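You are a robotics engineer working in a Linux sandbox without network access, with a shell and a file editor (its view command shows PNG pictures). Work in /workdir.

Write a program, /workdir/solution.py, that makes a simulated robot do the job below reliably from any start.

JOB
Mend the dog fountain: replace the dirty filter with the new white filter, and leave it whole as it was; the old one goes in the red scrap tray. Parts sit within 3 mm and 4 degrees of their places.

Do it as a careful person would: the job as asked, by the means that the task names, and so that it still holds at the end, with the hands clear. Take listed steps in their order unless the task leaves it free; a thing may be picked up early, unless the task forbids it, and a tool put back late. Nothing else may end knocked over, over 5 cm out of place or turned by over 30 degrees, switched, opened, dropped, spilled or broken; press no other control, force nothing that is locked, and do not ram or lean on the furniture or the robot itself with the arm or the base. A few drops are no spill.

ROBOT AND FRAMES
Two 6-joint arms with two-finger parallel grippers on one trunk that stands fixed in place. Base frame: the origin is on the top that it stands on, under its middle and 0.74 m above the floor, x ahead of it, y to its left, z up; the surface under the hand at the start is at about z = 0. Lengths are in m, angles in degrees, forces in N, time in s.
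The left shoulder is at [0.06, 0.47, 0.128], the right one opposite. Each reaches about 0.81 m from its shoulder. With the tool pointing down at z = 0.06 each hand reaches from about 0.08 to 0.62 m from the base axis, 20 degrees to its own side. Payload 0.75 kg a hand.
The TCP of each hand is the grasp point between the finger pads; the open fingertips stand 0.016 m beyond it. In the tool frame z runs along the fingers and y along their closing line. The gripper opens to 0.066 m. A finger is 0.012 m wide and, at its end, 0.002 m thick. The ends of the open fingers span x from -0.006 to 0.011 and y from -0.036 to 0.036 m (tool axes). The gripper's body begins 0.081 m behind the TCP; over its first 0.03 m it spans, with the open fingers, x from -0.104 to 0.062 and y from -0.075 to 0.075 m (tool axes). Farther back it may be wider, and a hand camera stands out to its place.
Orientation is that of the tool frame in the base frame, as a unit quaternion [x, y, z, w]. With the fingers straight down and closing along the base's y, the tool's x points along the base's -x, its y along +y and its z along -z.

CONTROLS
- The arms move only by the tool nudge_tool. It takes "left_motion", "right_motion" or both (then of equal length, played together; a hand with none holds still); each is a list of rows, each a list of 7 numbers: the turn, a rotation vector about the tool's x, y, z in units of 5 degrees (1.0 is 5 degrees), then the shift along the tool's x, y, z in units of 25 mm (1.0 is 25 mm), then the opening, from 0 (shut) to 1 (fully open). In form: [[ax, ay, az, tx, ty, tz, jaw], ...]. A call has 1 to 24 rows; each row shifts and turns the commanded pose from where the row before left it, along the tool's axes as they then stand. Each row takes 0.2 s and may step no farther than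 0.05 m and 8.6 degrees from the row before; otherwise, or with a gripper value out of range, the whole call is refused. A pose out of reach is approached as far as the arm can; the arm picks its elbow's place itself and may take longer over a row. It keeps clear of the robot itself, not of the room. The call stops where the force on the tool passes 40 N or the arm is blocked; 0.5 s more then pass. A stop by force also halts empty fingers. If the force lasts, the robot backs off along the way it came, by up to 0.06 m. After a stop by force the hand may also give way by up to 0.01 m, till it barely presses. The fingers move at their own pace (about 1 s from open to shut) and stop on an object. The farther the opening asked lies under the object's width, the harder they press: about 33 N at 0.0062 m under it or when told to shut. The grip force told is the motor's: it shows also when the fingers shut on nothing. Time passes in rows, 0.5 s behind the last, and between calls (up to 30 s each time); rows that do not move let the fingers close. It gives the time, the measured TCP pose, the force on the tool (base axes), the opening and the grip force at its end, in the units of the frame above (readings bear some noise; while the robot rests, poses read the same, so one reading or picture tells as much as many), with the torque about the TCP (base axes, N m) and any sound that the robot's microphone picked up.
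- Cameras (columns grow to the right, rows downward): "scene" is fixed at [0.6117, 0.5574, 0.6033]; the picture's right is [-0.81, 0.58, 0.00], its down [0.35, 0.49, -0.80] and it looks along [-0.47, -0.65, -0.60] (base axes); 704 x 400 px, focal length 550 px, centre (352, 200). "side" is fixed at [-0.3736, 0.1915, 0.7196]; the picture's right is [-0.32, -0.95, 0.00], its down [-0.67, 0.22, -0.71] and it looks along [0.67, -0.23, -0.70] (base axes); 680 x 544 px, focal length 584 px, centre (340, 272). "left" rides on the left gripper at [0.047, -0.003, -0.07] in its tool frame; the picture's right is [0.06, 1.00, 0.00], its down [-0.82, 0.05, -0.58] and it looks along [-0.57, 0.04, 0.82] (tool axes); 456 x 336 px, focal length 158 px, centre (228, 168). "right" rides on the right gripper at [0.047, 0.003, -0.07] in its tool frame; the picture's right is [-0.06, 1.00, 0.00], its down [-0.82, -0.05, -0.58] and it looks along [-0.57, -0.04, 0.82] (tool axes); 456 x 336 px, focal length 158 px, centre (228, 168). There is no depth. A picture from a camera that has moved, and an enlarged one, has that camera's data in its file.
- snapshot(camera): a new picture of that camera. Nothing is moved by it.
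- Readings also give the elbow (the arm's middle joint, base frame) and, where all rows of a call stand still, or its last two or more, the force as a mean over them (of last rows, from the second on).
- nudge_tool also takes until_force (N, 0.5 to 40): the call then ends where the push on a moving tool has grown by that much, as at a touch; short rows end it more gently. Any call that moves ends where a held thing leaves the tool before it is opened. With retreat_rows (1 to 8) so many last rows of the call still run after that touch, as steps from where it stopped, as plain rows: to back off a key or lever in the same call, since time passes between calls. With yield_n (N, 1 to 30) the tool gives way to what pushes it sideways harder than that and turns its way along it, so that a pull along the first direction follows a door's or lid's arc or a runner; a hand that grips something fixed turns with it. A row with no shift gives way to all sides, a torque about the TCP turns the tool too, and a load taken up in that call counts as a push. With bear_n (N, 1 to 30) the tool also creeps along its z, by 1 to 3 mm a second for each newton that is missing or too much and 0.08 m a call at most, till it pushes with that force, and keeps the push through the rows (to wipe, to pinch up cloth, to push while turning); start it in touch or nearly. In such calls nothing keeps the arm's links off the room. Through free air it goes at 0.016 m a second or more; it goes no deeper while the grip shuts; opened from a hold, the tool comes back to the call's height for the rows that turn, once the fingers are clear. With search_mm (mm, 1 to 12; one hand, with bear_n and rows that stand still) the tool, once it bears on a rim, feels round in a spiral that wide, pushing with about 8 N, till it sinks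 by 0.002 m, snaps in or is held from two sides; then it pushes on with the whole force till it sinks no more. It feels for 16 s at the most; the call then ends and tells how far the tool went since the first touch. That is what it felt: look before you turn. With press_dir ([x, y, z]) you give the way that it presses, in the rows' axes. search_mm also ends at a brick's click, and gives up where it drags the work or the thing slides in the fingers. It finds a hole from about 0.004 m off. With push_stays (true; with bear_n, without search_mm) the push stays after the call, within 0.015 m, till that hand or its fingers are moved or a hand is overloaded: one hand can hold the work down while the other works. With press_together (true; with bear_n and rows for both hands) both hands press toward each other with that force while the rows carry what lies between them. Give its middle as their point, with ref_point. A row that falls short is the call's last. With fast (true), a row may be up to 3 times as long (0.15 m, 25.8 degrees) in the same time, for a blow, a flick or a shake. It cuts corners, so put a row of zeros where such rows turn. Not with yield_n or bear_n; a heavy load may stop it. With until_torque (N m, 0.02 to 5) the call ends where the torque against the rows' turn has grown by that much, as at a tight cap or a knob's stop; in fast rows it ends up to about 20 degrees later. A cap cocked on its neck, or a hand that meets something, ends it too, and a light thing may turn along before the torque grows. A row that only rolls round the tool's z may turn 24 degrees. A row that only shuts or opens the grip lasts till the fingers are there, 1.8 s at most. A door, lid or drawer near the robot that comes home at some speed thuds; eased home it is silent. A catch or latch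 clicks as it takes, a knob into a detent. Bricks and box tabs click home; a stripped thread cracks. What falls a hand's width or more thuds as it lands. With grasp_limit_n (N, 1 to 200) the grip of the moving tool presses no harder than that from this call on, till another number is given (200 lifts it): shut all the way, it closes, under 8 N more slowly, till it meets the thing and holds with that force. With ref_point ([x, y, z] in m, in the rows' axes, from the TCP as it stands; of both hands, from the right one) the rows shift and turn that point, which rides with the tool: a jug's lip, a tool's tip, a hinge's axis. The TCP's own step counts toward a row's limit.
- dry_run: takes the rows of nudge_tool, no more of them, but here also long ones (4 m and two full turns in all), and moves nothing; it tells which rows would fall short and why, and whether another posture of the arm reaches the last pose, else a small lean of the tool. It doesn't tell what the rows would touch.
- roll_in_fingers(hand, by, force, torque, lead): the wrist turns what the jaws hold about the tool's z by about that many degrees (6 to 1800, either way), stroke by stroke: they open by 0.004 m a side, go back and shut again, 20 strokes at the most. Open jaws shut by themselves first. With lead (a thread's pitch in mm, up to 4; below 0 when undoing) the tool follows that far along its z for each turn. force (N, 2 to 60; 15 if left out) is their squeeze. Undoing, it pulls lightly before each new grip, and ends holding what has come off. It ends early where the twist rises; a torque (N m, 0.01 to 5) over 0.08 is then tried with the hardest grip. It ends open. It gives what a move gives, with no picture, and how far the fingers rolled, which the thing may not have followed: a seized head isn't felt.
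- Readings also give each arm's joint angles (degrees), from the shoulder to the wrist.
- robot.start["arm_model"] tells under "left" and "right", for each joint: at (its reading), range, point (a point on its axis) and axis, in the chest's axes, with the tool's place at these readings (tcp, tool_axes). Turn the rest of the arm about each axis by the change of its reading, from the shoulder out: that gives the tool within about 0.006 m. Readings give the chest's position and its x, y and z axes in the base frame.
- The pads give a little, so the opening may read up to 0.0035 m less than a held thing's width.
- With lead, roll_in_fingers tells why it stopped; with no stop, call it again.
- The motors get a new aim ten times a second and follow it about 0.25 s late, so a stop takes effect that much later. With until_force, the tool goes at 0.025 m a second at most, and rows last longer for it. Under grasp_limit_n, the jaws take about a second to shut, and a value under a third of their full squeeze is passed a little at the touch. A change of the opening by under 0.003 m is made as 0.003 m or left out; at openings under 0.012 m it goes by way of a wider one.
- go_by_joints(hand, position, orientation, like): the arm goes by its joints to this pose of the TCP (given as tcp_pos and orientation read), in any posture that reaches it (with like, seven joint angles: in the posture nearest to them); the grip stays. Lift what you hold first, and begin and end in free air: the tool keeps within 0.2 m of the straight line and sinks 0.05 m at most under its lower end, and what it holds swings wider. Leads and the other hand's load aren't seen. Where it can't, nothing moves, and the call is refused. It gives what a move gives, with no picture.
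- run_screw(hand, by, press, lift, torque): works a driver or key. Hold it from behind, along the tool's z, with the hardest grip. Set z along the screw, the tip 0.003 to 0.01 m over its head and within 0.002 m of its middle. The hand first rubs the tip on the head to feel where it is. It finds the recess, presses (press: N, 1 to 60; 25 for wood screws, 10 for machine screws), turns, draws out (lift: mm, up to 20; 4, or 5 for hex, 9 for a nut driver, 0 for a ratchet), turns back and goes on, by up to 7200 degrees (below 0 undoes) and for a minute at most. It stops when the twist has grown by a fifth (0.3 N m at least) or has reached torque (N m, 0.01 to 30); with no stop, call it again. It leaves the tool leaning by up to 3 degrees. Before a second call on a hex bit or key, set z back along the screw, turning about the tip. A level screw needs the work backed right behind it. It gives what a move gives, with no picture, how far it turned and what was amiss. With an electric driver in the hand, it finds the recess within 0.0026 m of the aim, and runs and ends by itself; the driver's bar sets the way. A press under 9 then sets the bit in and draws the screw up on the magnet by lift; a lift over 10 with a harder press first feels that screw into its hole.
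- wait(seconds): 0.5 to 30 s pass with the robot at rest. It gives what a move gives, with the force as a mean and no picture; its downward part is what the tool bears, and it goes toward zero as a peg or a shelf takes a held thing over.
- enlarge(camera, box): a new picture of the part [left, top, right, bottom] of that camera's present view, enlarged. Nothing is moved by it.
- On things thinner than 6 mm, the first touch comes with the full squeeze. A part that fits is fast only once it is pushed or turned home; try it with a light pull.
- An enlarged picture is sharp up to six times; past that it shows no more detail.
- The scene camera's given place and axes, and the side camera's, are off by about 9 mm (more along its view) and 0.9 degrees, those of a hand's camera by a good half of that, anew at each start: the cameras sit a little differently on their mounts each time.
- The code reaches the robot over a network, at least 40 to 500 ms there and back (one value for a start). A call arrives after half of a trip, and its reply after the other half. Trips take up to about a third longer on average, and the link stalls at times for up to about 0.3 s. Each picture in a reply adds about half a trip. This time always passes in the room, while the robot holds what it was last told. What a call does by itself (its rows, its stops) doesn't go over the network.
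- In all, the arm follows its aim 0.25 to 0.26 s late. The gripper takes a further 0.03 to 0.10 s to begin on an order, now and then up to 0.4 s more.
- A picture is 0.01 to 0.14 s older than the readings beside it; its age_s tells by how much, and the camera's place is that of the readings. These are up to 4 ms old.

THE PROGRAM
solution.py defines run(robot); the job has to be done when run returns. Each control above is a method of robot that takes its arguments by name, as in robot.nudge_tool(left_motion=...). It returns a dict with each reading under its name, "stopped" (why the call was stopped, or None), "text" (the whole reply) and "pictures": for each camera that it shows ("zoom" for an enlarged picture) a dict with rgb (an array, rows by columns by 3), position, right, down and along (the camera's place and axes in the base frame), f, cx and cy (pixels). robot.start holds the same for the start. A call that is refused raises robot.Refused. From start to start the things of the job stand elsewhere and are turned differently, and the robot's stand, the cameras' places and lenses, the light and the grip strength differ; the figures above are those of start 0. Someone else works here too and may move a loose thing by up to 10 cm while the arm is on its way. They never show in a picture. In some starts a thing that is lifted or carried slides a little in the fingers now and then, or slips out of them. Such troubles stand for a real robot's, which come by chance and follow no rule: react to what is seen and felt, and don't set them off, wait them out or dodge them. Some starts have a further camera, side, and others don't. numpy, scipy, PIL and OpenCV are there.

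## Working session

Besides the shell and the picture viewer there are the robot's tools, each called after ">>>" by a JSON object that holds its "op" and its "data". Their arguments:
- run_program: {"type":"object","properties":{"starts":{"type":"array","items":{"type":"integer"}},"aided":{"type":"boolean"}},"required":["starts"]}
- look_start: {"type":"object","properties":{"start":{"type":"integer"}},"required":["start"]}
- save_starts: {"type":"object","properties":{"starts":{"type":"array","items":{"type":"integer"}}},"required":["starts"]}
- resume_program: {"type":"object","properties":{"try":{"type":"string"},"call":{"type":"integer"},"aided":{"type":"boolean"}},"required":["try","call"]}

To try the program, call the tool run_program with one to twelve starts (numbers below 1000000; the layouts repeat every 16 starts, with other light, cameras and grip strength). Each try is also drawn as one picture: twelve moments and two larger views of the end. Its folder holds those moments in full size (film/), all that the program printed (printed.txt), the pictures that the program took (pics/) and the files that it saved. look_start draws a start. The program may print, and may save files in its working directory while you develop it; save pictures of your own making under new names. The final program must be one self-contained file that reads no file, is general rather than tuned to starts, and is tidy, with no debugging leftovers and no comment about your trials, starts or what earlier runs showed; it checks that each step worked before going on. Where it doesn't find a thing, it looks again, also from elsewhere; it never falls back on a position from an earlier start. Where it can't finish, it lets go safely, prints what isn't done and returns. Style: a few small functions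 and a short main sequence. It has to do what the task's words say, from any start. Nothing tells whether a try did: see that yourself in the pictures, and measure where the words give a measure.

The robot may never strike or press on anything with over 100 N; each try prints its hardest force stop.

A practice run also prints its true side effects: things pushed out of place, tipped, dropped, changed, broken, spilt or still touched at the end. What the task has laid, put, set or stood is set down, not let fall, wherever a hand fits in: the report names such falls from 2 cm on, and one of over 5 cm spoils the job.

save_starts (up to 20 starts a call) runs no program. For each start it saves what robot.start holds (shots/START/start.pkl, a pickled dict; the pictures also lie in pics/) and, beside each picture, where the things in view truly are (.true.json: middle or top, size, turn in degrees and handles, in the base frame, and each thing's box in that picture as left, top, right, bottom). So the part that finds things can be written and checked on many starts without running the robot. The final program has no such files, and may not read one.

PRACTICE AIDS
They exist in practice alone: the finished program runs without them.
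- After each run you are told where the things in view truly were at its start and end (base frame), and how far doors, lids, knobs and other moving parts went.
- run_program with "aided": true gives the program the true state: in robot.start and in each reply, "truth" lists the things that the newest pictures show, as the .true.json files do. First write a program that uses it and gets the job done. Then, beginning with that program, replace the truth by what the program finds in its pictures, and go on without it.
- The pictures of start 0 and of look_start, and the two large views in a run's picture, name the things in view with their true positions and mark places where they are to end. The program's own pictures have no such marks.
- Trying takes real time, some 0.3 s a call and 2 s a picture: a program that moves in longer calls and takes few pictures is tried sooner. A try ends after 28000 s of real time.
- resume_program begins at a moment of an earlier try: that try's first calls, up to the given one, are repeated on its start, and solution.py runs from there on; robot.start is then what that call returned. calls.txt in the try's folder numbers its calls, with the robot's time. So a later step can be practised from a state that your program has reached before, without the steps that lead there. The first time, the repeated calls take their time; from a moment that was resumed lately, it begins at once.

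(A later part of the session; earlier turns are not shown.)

View /workdir/runs/054_start500013/film.png

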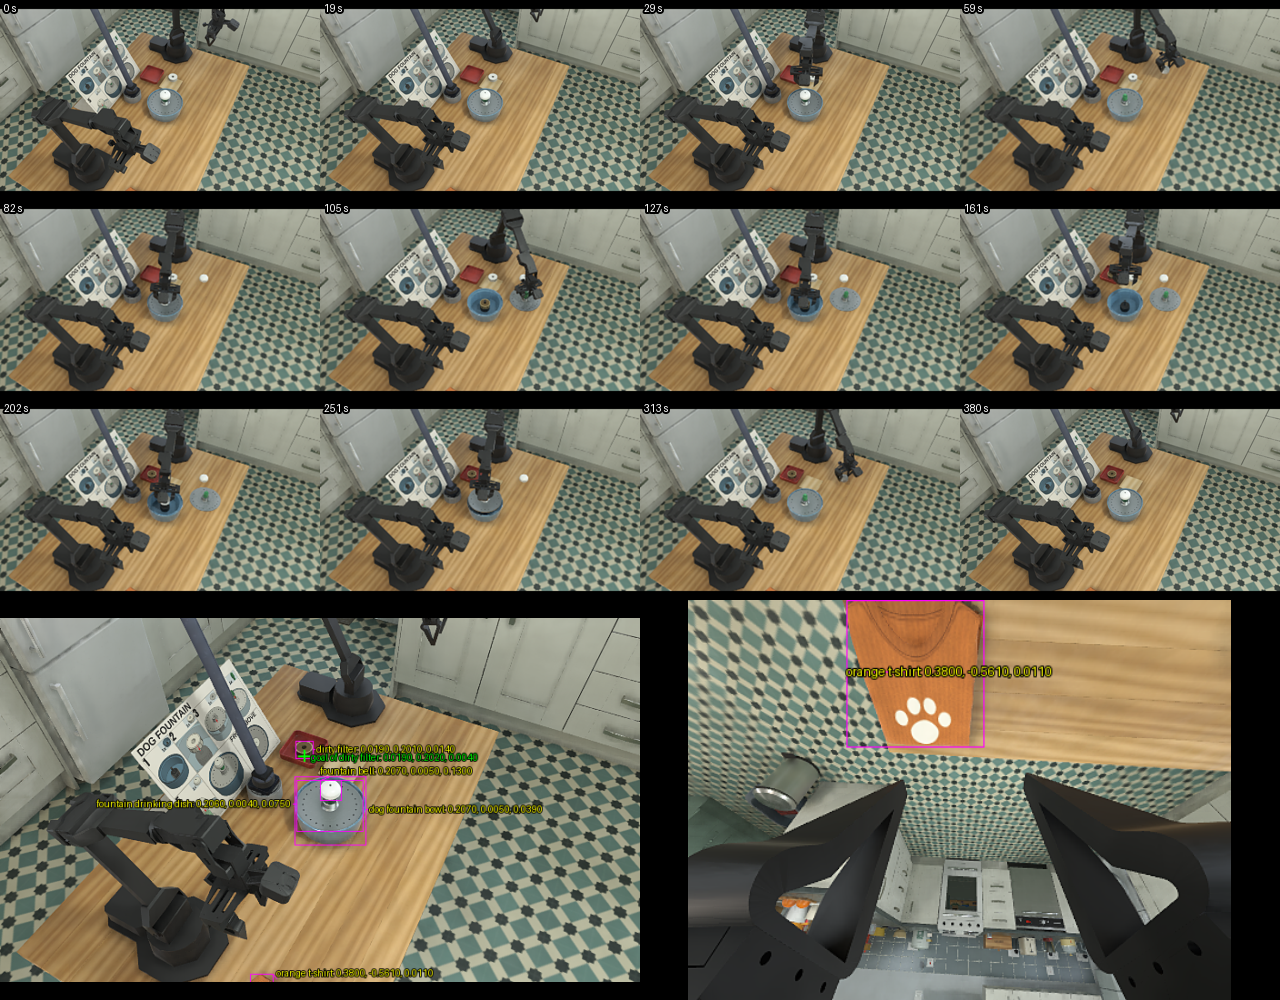

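View /workdir/runs/054_start610031/film.png

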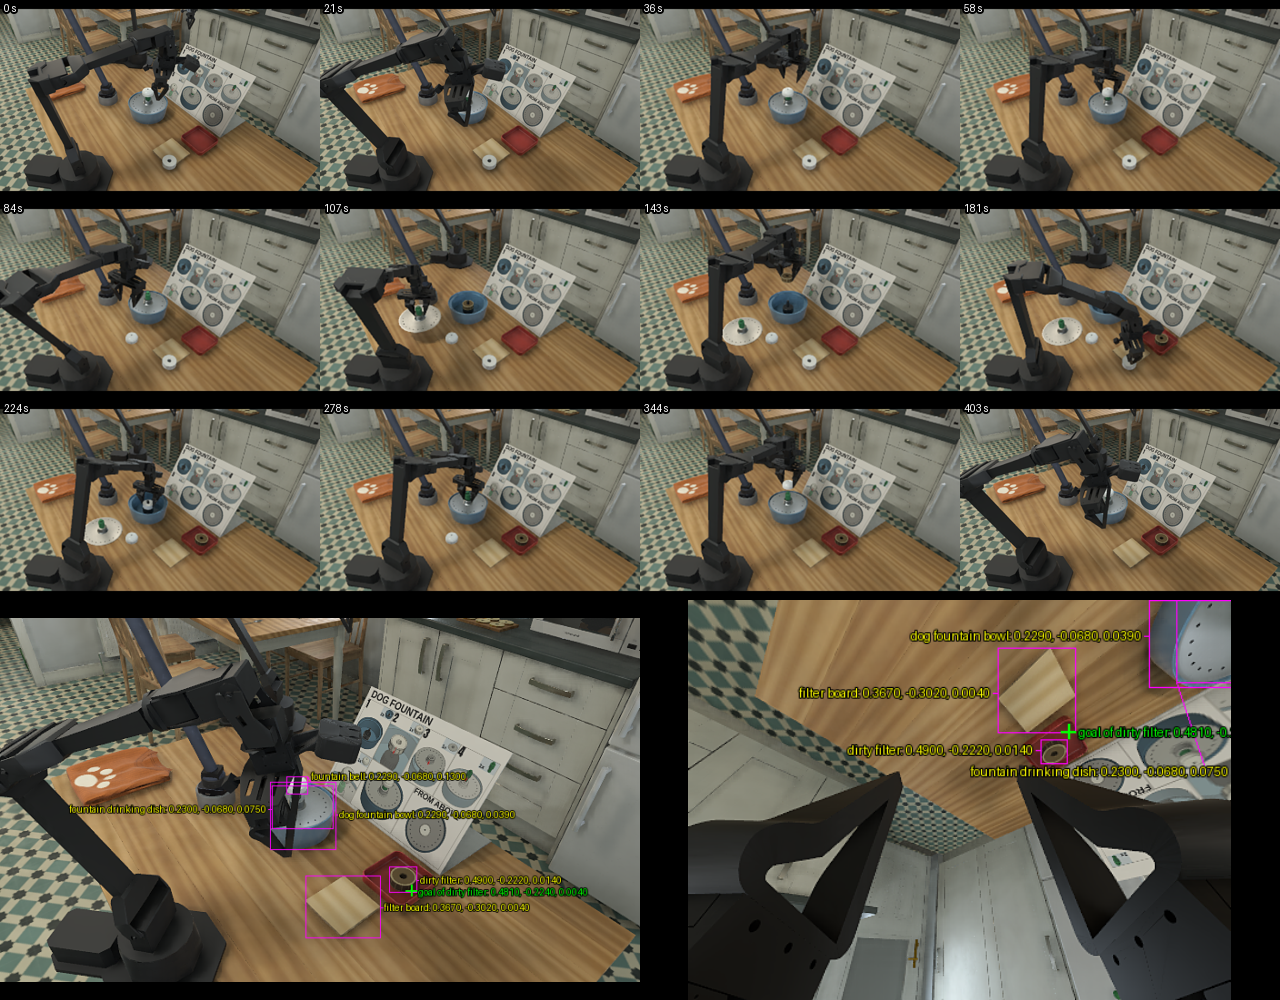

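```bash
cd /workdir && for d in runs/054_*; do echo "== $d"; cat $d/printed.txt | cut -c1-200 | head -30; done; ls; ls dev; ls runs/054_start610031; grep -rl leaflet --include=*.json . 2>/dev/null | head
```

```text
== runs/054_start500012
== runs/054_start500013
== runs/054_start500014
Trouble: the bell is no longer where it was.
== runs/054_start500015
== runs/054_start610028
== runs/054_start610029
== runs/054_start610030
== runs/054_start610031
dev
pics
runs
shots
solution.py
start0
b1.py
b2.py
build.sh
c1.py
c2.py
c3.py
c4.py
cal.py
cal2.py
d1.py
e_head.py
exp.py
fs.py
hooks.py
last.sh
lib0.py
lib1.py
m1.py
m2.py
m3.py
m4.py
m5.py
mont.py
old
p1_vision.py
p1b_find.py
p2_hand.py
p3_job.py
p3_pan.py
p3_try.py
r_head.py
rv.py
stat.py
stat2.py
t2.py
tv.py
vt.py
x1.py
x2.py
x2.sh
x3.sh
calls.txt
film
film.png
pics
printed.txt
solution.py
./shots/27/pics/000_side.true.json
./shots/27/pics/000_scene.true.json
./shots/27/pics/000_right.true.json
./shots/27/pics/000_left.true.json
./shots/11/pics/000_side.true.json
./shots/11/pics/000_scene.true.json
./shots/11/pics/000_right.true.json
./shots/11/pics/000_left.true.json
./shots/100/pics/000_side.true.json
./shots/100/pics/000_scene.true.json
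```

```bash
cd /workdir && ls runs/054_start500014/pics | head -80; ls runs/054_start500014/film; grep -n -i -E "yaw|heading|turn" solution.py | head -50
```

```text
000_left.json
000_left.png
000_right.json
000_right.png
000_scene.json
000_scene.png
000_side.json
000_side.png
002_zoom.json
002_zoom.png
004_zoom.json
004_zoom.png
007_zoom.json
007_zoom.png
009_zoom.json
009_zoom.png
011_zoom.json
011_zoom.png
014_zoom.json
014_zoom.png
016_zoom.json
016_zoom.png
018_zoom.json
018_zoom.png
019_scene.json
019_scene.png
020_zoom.json
020_zoom.png
021_scene.json
021_scene.png
022_scene.json
022_scene.png
023_zoom.json
023_zoom.png
025_zoom.json
025_zoom.png
027_zoom.json
027_zoom.png
028_scene.json
028_scene.png
029_side.json
029_side.png
031_left.json
031_left.png
034_left.json
034_left.png
036_zoom.json
036_zoom.png
039_zoom.json
039_zoom.png
042_zoom.json
042_zoom.png
047_left.json
047_left.png
050_left.json
050_left.png
061_zoom.json
061_zoom.png
065_zoom.json
065_zoom.png
071_left.json
071_left.png
076_left.json
076_left.png
079_left.json
079_left.png
090_zoom.json
090_zoom.png
091_zoom.json
091_zoom.png
092_zoom.json
092_zoom.png
096_zoom.json
096_zoom.png
099_zoom.json
099_zoom.png
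107_left.json
107_left.png
112_left.json
112_left.png
00_0s.png
01_18s.png
02_32s.png
03_54s.png
04_76s.png
05_102s.png
06_122s.png
07_155s.png
08_195s.png
09_246s.png
10_308s.png
11_375s.png
14:    return v / np.linalg.norm(v)
18:    return np.asarray(v) * [1, 1, 0]
23:    return np.linalg.norm(flat(a - b), axis=-1)
27:    return np.degrees(np.arccos(np.clip(a @ b, -1, 1)))
32:    return Rotation.align_vectors([b], [a])[0]
38:    turn = phase + np.arange(count) * 2 * np.pi / count
39:    return np.outer(np.cos(turn), first) + np.outer(np.sin(turn), np.cross(axis, first))
52:        return self.foot + height * self.axis
70:        return max(r for r, _ in self.profile) * MM
74:        return max(z for _, z in self.profile) * MM
78:        return np.vstack([pose.at(z * MM) + r * MM * out for r, z in self.profile])
103:        return np.vstack(points), np.vstack(normals), np.concatenate(darker)
128:    return values.reshape(pixels.shape[:-1] + image.shape[2:])
145:        return (points - self.origin) @ self.axes[2]
149:        return self.centre + self.f * local[..., :2] / np.maximum(local[..., 2:], 1e-3)
152:        return np.c_[(pixels - self.centre) / self.f, np.ones(len(pixels))] @ self.axes
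161:        """How the pixels of points move with a shift and with a turn about the pivot."""
164:        return np.concatenate([shift, np.cross((points - pivot)[:, None], shift)], axis=2)
180:        return steps[best + 1] + between * (steps[1] - steps[0]), strength[row, best]
192:    return step
201:            return Pose(guess.foot, guess.axis)
205:            return Pose(guess.foot, guess.axis)
213:    return pose
229:    return np.reshape(spots, (-1, 2))
240:    return middles[best], on[best]
247:        return Pose(guess.foot, guess.axis)
253:        return Pose(guess.foot, guess.axis)
262:            return Pose(guess.foot, guess.axis)
269:        turn = Rotation.from_rotvec(step[3:])
270:        pose, out = Pose(pose.foot + step[:3], turn.apply(pose.axis)), turn.apply(out)
274:    return pose
290:    return best if best.score > 0.55 else None
305:    return {"wood": (abs(warm) < 0.17) & (abs(red) < 0.08) & (light > -0.9), "red": red - 0.5 * warm > 0.22,
314:    return sample(np.float32(image), pixels), np.float32(steep & (sample(view.clear, pixels) > 0.99))
322:    return kernel / kernel.sum(), np.angle(places)
328:    return cv2.filter2D(laid * seen, -1, kernel) / cv2.filter2D(seen, -1, kernel).clip(0.5)
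338:    return sum(cv2.filter2D(np.float32(part), -1, kernel * wave(2 * direction))
353:    return sorted(found, key=lambda pose: -pose.score)
367:    return np.array(corners)
391:        return view
398:            return self.mounted(View(self.robot.snapshot(camera=self.name)["pictures"][self.name]))
401:        return self.mounted(View(self.robot.enlarge(camera=self.name, box=box)["pictures"]["zoom"]))
404:        return fit(self.look(guess.at(part.height / 2), part.radius + 0.015), part, guess, **options)
424:        return np.array(self.reading[f"{self.name}_tcp_pos"])
428:        return Rotation.from_quat(self.reading[f"{self.name}_orientation"])
432:        return self.reading[f"{self.name}_grip_width"]
436:        return np.array(self.reading[f"{self.name}_contact_force"])
440:        return self.held is not None and self.opening < self.held.width - 0.008
444:        return self.correction(self.tcp) * self.read_axes
448:        return self.tcp + self.axes.apply(TIP)
```

```bash
cd /workdir && sed -n 560,948p solution.py
```

```text
        view.origin = self.tcp + self.axes.apply(self.camera[0] + self.mount)
        view.axes = self.axes.apply(self.camera[1:])
        for side in (-1, 1):
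            view.hide(self.tcp + self.axes.apply((FINGER + [0, self.opening / 2, 0]) * [1, side, 1]))
        return view

    def look_past_load(self):
        """A wide picture of what lies beyond the held part; notes how that part now sits in the fingers."""
        view = self.look()
        if self.held:
            pose = fit(view, self.held, self.load, slack=(0.01, 12))
            if not pose or np.linalg.norm(pose.foot - self.load.foot) > 0.008:
                self.set_jaw(0.0)   # the fingers tell whether it has slipped out
            self.note_grip(pose or self.load)
            view.hide(self.held.cloud(self.load))
        return view

    def level_by(self, pose):
        """Learn the droop from the seen pose of a part that stands level, and return that pose put right."""
        turn, facing = swing(pose.axis, UP), self.facing(self.tcp)
        self.droop = facing.inv() * turn * facing * self.droop
        return Pose(self.tcp + turn.apply(pose.foot - self.tcp), UP, pose.score)

    def true_up(self):
        """Learn where the camera sits from the open fingertips, which alone stay dark against every background."""
        self.mount, greys = np.zeros(3), []
        for heading in (45, 30, 15, 0):
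            self.look_out(heading)
            corners = self.tcp + self.axes.apply(TIP_CORNER * [[1, -1, 1], [1, 1, 1]])
            view = self.look(corners.mean(0), 0.04)
            greys.append(view.image.mean(2))
        across = np.cross(view.rays(finger_corners(np.max(greys, axis=0)))[:, None], np.eye(3)).reshape(6, 3)
        wanted = (across.reshape(2, 3, 3) @ (corners - view.origin)[:, :, None]).ravel()
        shift = np.linalg.lstsq(across, wanted, rcond=None)[0]
        if np.linalg.norm(across @ shift - wanted) > 0.0025 or np.linalg.norm(shift) > 0.035:
            raise Trouble(f"the {self.name} camera does not show its fingertips clearly")
        self.mount = self.axes.inv().apply(shift)


# ---------------------------------------------------------------- the workplace

HEADINGS = (85, 25)
ROUGH = dict(reach=0.012, slack=(0.03, 12))


class Bench:
    """The robot, and what it has seen of the table."""

    def __init__(self, robot):
        self.robot = robot
        self.hands = [Hand(robot, name) for name in ("left", "right")]
        self.cameras = [Camera(robot, name) for name in ("scene", "side") if name in robot.start["pictures"]]
        self.places = {}    # where each part was last seen or put
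        self.room = None    # how far the bare table stretches round each cell of the grid
        self.shunned = []   # spots at which putting a part down did not work
        self.spout_in_bell = False

    def place(self, part):
        if part not in self.places:
            self.search(part)
        return self.places[part].foot

    def sight(self, camera, part):
        """Look the part up in a wide picture and bear it out in a close-up."""
        view = camera.look_past_load() if isinstance(camera, Hand) else camera.look()
        for guess in candidates(view, part)[:6]:
            if pose := guess if part is TRAY else camera.measure(part, guess, **ROUGH):
                return pose

    def viewpoints(self, hands):
        yield from self.cameras
        for hand in hands:
            for heading in HEADINGS:
                hand.look_out(heading)
                yield hand

    def search(self, part):
        for camera in self.viewpoints(self.hands):
            if pose := self.sight(camera, part):
                self.places[part] = pose
                return
        raise Trouble(f"the {part.name} is nowhere to be seen")

    def hand_for(self, *parts):
        """The hand that best reaches all these parts; the other one gets out of the way."""
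        points = [self.place(part) for part in parts]
        hand, other = sorted(self.hands, key=lambda hand: max(gap(hand.shoulder, point) for point in points))
        other.look_out(0)
        hand.lean = hand.lean_for(*points)
        return hand

    def approach(self, hand, part):
        """Hover over the part and measure it; look round for it if it has gone."""
        for _ in range(4):
            hand.lean = max(hand.lean, hand.lean_for(self.place(part)))
            hand.hover(self.place(part))
            guess = self.places[part]
            pose = part is not TRAY and hand.measure(part, guess, **ROUGH) or self.sight(hand, part)
            if not pose:
                self.search(part)
                raise Trouble(f"the {part.name} has moved")
            self.places[part] = pose
            if gap(pose.foot, guess.foot) < 0.035:
                return pose
        raise Trouble(f"the {part.name} can't be made out from above")

    def survey(self, hand, part):
        """Measure the dish or the open bowl of the fountain closely, and level the hand by it."""
        pose = hand.measure(part, self.approach(hand, part), reach=0.008, slack=(0.02, 10))
        if not pose or pose.score < 0.68:
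            raise Trouble(f"the {part.name} can't be seen clearly")
        pose = self.places[part] = hand.level_by(pose)
        self.places[BOWL] = Pose(pose.at(-part.seat))
        return pose

    def map_table(self, hand):
        views = (camera.look() for camera in self.viewpoints([hand]))
        bare = np.any([np.prod(from_above(view, colours(view)["wood"], 0), axis=0) > 0.5 for view in views], axis=0)
        self.room = ndimage.distance_transform_edt(ndimage.binary_closing(bare, iterations=2)) * CELL

    def free_spot(self, hand, part):
        """A bare place near the fountain, with room for the part and the hand."""
        room, taken = self.room, dict(self.places)
        if part is BELL:    # the dish comes off next and needs the most room
            taken[DISH] = Pose(self.free_spot(hand, DISH))
        for other, pose in taken.items():
            berth = {BOWL: 0.11, NEW_FILTER: 0.1, TRAY: 0.085}.get(other, other.radius - 0.02)
            if other is not part:
                room = np.minimum(room, gap(GRID, pose.foot) - berth)
        reach = gap(GRID, hand.shoulder)
        clear_of_trunk = np.hypot(GRID[..., 0].clip(0), GRID[..., 1]) > TRUNK_BERTH
        room = room * ((0.22 < reach) & (reach < 0.5) & clear_of_trunk)
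        worth = room.clip(None, max(0.09, part.radius + 0.04)) - 0.06 * gap(GRID, self.place(BOWL))
        worth -= sum(0.05 * (gap(GRID, spot) < 0.08) for spot in self.shunned)
        best = np.unravel_index(np.argmax(np.where(room > part.radius + 0.015, worth, -1)), room.shape)
        if room[best] <= part.radius + 0.015:
            raise Trouble(f"there is no room to put the {part.name} down")
        return GRID[best]


# ---------------------------------------------------------------- handling

def close_in(bench, hand, part, hold):
    """Bring the open fingers round the part to a height over its underside, looking again on the way."""
    pose = bench.approach(hand, part)
    top = SPOUT_TOP - DISH.seat if part is DISH else part.height
    for height, within, reach in ((top + 0.02, 0.005, 0.01), (hold + 0.004, 0.003, 0.004), (hold, 0.002, None)):
        hand.move(pose.at(height), swing(UP, pose.axis) * hand.stance(pose.foot, hand.lean), within, 0.015)
        if reach and not (pose := hand.measure(part, pose, reach=reach)):
            raise Trouble(f"the {part.name} is no longer where it was")
    bench.places[part] = pose
    return pose


def pick_up(bench, hand, part):
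    """Grip the part and draw it up at once, before its catch can take again, giving way so as not to drag the spout."""
    hand.note_grip(close_in(bench, hand, part, part.hold))
    lift = hand.facing(hand.tip).apply([0.002, 0, 0.035])
    hand.set_jaw(0.0, then=lift, yield_n=1)
    if abs(hand.opening - part.width) > 0.005:
        raise Trouble(f"the fingers did not get hold of the {part.name}")
    if hand.force[2] < -13:
        hand.shift(-lift)
        raise Trouble(f"the {part.name} does not come free")
    hand.held = part
    hand.look_past_load()


def carry(hand, spot, height):
    """Take the held part to over a spot, with its underside at a height."""
    hand.rise(hand.tip[2] + height - hand.load.foot[2])
    hand.travel(*hand.holding_at(flat(spot) + height * UP))
    hand.look_past_load()


def let_go(bench, hand):
    if hand.held:
        bench.places[hand.held], hand.held = hand.load, None
    hand.set_jaw(1.0)
    hand.move(hand.tip + 0.05 * UP, step=0.01)


def touch_down(hand, spot):
    """Lower the held part toward a spot till it bears on something; tells how far over the spot that is."""
    hand.move(*hand.holding_at(spot + 0.07 * UP), within=0.005)
    for _ in range(4):
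        before = hand.tip[2]
        hand.shift(spot - 0.02 * UP - hand.load.foot, 0.004, until_force=6)
        if hand.load.foot[2] < spot[2] + 0.005 or before - hand.tip[2] < 0.0015:
            break
    return hand.load.foot[2] - spot[2]


def set_aside(bench, hand):
    """Stand the held part on the table. A bell that bears early has brought the spout along, and stands on that."""
    spot, table = bench.free_spot(hand, hand.held), bench.place(BOWL)[2]
    bench.shunned.append(spot)
    carry(hand, spot, table + (SPOUT_TOP if hand.held is BELL else STEM_TOP) + 0.025)
    short = touch_down(hand, spot + table * UP)
    if hand.held is BELL and abs(short - SPOUT_UNDER_BELL) < 0.015:
        bench.spout_in_bell = True
    elif short > 0.012:
        raise Trouble(f"something is in the way of the {hand.held.name}")
    bench.shunned.pop()
    let_go(bench, hand)


def glide(hand, foot, step, limit=np.inf):
    """Ease the held part down to a point, steering after each short step, or till the push passes a limit."""
    for _ in range(20):
        if hand.load.foot[2] < foot[2] + step / 2 or hand.force[2] > limit:
            return
        hand.shift(0.8 * flat(foot - hand.load.foot) - step * UP)


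def look_at_base(hand, part, pose):
    """Measure the held part anew, and the part that it goes on, unless the dish hides that."""
    view = hand.look_past_load()
    if hand.held is not DISH and not (pose := fit(view, part, pose, slack=(0.004, 1.5))):
        raise Trouble(f"the {part.name} is no longer where it was")
    return Pose(pose.foot)


def put_on_peg(hand, base_part, base, peg):
    """Line the held part up over a peg by sight and lower it to its seat; lift it and begin again if it catches."""
    over, seat = peg - base_part.seat, hand.held.seat - base_part.seat
    carry(hand, base.foot, base.at(over)[2] + 0.025)
    hand.heard_snap = False
    for offset in [0, *0.0015 * spokes(UP, 5)]:
        hand.move(*hand.holding_at(base.at(over + 0.028)), step=0.005)
        for clearance, step in ((0.014, 0.005), (0.003, 0.0025)):
            base = look_at_base(hand, base_part, base)
            glide(hand, base.at(over + clearance) + offset, step)
        if gap(base.foot + offset, hand.load.foot) < 0.0015:
            limit = hand.force[2] + 6
            glide(hand, base.at(over - 0.008) + offset, 0.0025, limit)
            glide(hand, base.at(seat - 0.005) + offset, 0.004, limit)
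            if hand.load.foot[2] < base.at(seat)[2] + 0.005:
                return base.at(seat)
        hand.shift((base.at(over + 0.02) - hand.load.foot)[2] * UP)
        hand.look_past_load()
    raise Trouble(f"the {hand.held.name} does not go on")


def push_down(hand):
    """Push till a snap is heard, steering so that the push stays straight, and ease off again."""
    start = aim = hand.tip
    for _ in range(24):
        if hand.heard_snap or hand.force[2] > 34 or hand.tip[2] < start[2] - 0.012:
            break
        step = flat(0.8 * (start - hand.tip) + 0.3 * MM * hand.force) - 0.003 * UP
        hand.shift(step)
        aim = aim + step
    hand.shift(hand.tip - aim, 0.01)


def press_home(bench, hand, part):
    for _ in range(3):
        if not hand.heard_snap:
            close_in(bench, hand, part, PRESS_HOLD[part])
            hand.set_jaw(0.0)
            if hand.opening < 0.008:
                raise Trouble(f"the fingers find nothing to press the {part.name} home by")
            push_down(hand)
            let_go(bench, hand)
    if not hand.heard_snap:
        raise Trouble(f"the {part.name} has not snapped in")


def check_seat(bench, hand, part, home):
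    view = hand.look(home, part.radius + 0.02)
    view.hide(STEM.cloud(Pose(home - part.seat * UP)))
    pose = fit(view, part, Pose(home))
    if not pose or abs(pose.foot[2] - home[2]) > 0.005 or gap(pose.foot, home) > 0.006 or angle(pose.axis, UP) > 6:
        raise Trouble(f"the {part.name} does not sit in its place")


# ---------------------------------------------------------------- the steps

def size_up(bench):
    for hand in bench.hands:
        hand.true_up()
    for part in (NEW_FILTER, TRAY):
        bench.search(part)
    hand = bench.hand_for(DISH)
    dish = bench.survey(hand, DISH)
    for part in (BELL, OLD_FILTER):
        bench.places[part] = Pose(dish.at(part.seat - DISH.seat))
    bench.map_table(hand)


def take_off(bench, part):
    hand = bench.hand_for(part, BOWL)
    pick_up(bench, hand, part)
    set_aside(bench, hand)


def scrap_old_filter(bench):
    hand = bench.hand_for(OLD_FILTER, TRAY, BOWL)
    table = bench.survey(hand, BOWL).foot[2]
    pick_up(bench, hand, OLD_FILTER)
    tray = bench.approach(hand, TRAY)
    carry(hand, tray.foot, table + 0.08)
    if touch_down(hand, flat(tray.foot) + (table + TRAY_FLOOR) * UP) > 0.01:
        raise Trouble("the dirty filter does not get down into the tray")
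    let_go(bench, hand)
    if gap(bench.approach(hand, OLD_FILTER).foot, bench.approach(hand, TRAY).foot) > 0.04:
        raise Trouble("the dirty filter is not in the tray")


def put_in(bench, part):
    base_part, peg = BOWL, STEM_TOP
    if part is BELL:
        base_part, peg = DISH, COLLAR_TOP + SPOUT_UNDER_BELL if bench.spout_in_bell else SPOUT_TOP
    if gap(bench.place(part), bench.place(BOWL)) < BOWL.radius + part.radius:
        take_off(bench, part)
    hand = bench.hand_for(part, base_part)
    base = bench.survey(hand, base_part)
    pick_up(bench, hand, part)
    home = put_on_peg(hand, base_part, base, peg)
    let_go(bench, hand)
    check_seat(bench, hand, part, home)
    if part is BELL or part is DISH and not bench.spout_in_bell:
        press_home(bench, hand, part)


def return_spout(hand):
    """Fingers that lose the dish may shut on its spout and draw that out: lower it the way that it came."""
    if hand.opening > 0.008 and gap(hand.load.foot, hand.last_held_at) < 0.015:
        glide(hand, hand.last_held_at + 0.05 * UP, 0.01)
        glide(hand, hand.last_held_at, 0.003, hand.force[2] + 6)


def recover(bench):
    """Free the hands after a step went wrong."""
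    for hand in bench.hands:
        if hand.lost_grip:
            bench.places[hand.held], hand.held = Pose(flat(hand.load.foot)), None
            return_spout(hand)
        if hand.held:
            set_aside(bench, hand)
        elif hand.jaw < 1:
            hand.set_jaw(1.0)
        hand.rise(HOVER)


def attempt(bench, step, *parts):
    for _ in range(8):
        try:
            recover(bench)
            step(bench, *parts)
            return True
        except (Trouble, bench.robot.Refused) as trouble:
            print(f"Trouble: {trouble}.")
    return False


STEPS = [("find the fountain, the white filter and the tray", size_up),
         ("take the bell off", take_off, BELL),
         ("take the dish off", take_off, DISH),
         ("put the dirty filter in the tray", scrap_old_filter),
         ("put the white filter in", put_in, NEW_FILTER),
         ("put the dish back and press its spout home", put_in, DISH),
         ("press the bell back on", put_in, BELL)]


def withdraw(bench):
    for hand in bench.hands:
        hand.look_out(0)


def release(bench):
    """The last resort: lower what is still held till it bears on something, and let go of it."""
    for hand in bench.hands:
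        if hand.held:
            hand.held = None
            hand.shift(-hand.load.foot[2] * UP, 0.004, until_force=6)
            hand.set_jaw(1.0)
            hand.shift(0.08 * UP, 0.01)


def run(robot):
    bench = Bench(robot)
    for done, (_, *step) in enumerate(STEPS):
        if not attempt(bench, *step):
            print("Not done:", "; ".join(name for name, *_ in STEPS[done:]))
            break
    if not attempt(bench, withdraw):
        release(bench)
```

```bash
cd /workdir && python3 - <<'E'
from PIL import Image
import glob
fs=sorted(glob.glob('runs/054_start500014/pics/*_zoom.png'))
print(len(fs))
pick=fs[8::max(1,(len(fs)-8)//20)][:20]
W=300
im=Image.new('RGB',(W*5,W*4))
for i,f in enumerate(pick):
    a=Image.open(f).convert('RGB'); a.thumbnail((W,W)); im.paste(a,((i%5)*W,(i//5)*W))
im.save('/tmp/m.png'); print(pick)
a=Image.open('runs/054_start610031/film/11_403s.png'); print(a.size)
E
ls pics | head; sed -n 1,12p solution.py; sed -n 104,122p solution.py
```

```text
51
['runs/054_start500014/pics/020_zoom.png', 'runs/054_start500014/pics/025_zoom.png', 'runs/054_start500014/pics/036_zoom.png', 'runs/054_start500014/pics/042_zoom.png', 'runs/054_start500014/pics/065_zoom.png', 'runs/054_start500014/pics/091_zoom.png', 'runs/054_start500014/pics/096_zoom.png', 'runs/054_start500014/pics/124_zoom.png', 'runs/054_start500014/pics/130_zoom.png', 'runs/054_start500014/pics/135_zoom.png', 'runs/054_start500014/pics/176_zoom.png', 'runs/054_start500014/pics/179_zoom.png', 'runs/054_start500014/pics/185_zoom.png', 'runs/054_start500014/pics/224_zoom.png', 'runs/054_start500014/pics/240_zoom.png', 'runs/054_start500014/pics/244_zoom.png', 'runs/054_start500014/pics/251_zoom.png', 'runs/054_start500014/pics/255_zoom.png', 'runs/054_start500014/pics/259_zoom.png',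 'runs/054_start500014/pics/267_zoom.png']
(640, 400)
"""Replace the filter of the dog fountain."""
from dataclasses import dataclass, field

import cv2
import numpy as np
from scipy import ndimage
from scipy.spatial.transform import Rotation

MM = 0.001
UP = np.array([0.0, 0.0, 1.0])




FILTER_RINGS = [(27, 20, None, False), (7, 18.6, (8.5, 20), True)]
FILTER = dict(profile=[(27, 0), (27, 20)], levels=(0.005, 0.04), seat=0.040, hold=0.005, width=0.053)
NEW_FILTER = Part("white filter", "pale", rings=FILTER_RINGS, **FILTER)
OLD_FILTER = Part("dirty filter", "warm", rings=FILTER_RINGS + [(23.8, 20, None, True)], **FILTER)
BELL = Part("bell", "pale", [(27, 0), (27, 12), (26.2, 15.4), (23.8, 18.6), (19.5, 21.6), (13, 24.1), (3, 25.7)],
            [(3, 25.7, None, True), (8, -0.1, None, True)], (0.0, 0.065, 0.1175), seat=0.1175, hold=0.003, width=0.053)
DISH = Part("dish", "pale", [(89, 0), (89, 3.2)], [], (0.0, 0.062), seat=0.062, hold=0.015, width=0.039)
BOWL = Part("bowl", "cool", [(85.5, 0), (95.6, 64), (95.6, 70.5)],
            [(79.6, 62.2, (91.7, 72), False), (76.4, 9.3, (79.6, 62.2), False)], tilt=10)
STEM = Part("stem", "dark", [(9.5, 60), (9.5, 78)], [])
TRAY = Part("scrap tray", "red", [(60, 0), (60, 20)], [])
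HOLE_COUNT, HOLE_CIRCLE = 24, 0.072     # the drain holes of the dish
STEM_TOP, SPOUT_TOP, TRAY_FLOOR = 0.078, 0.129, 0.004
COLLAR_TOP, SPOUT_UNDER_BELL = 0.089, 0.056
PRESS_HOLD = {DISH: 0.0625, BELL: -0.002}   # the dish is pressed home by the tip of the spout in its collar
```

View /tmp/m.png

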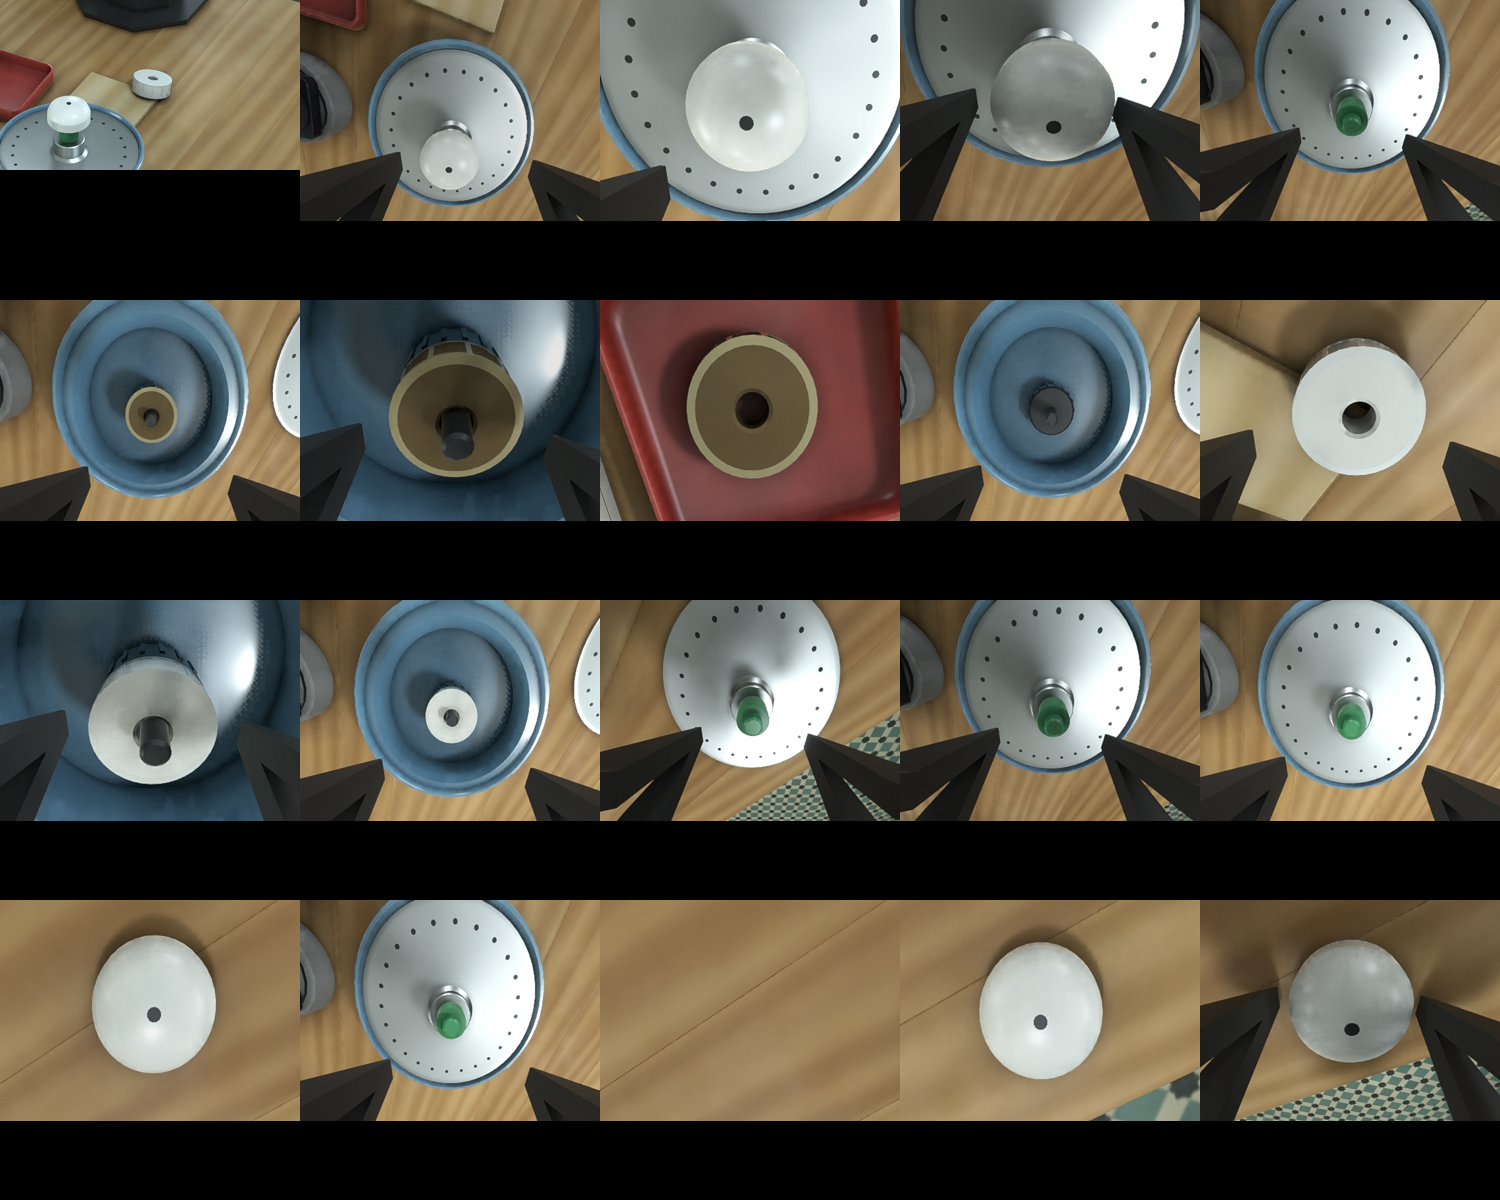

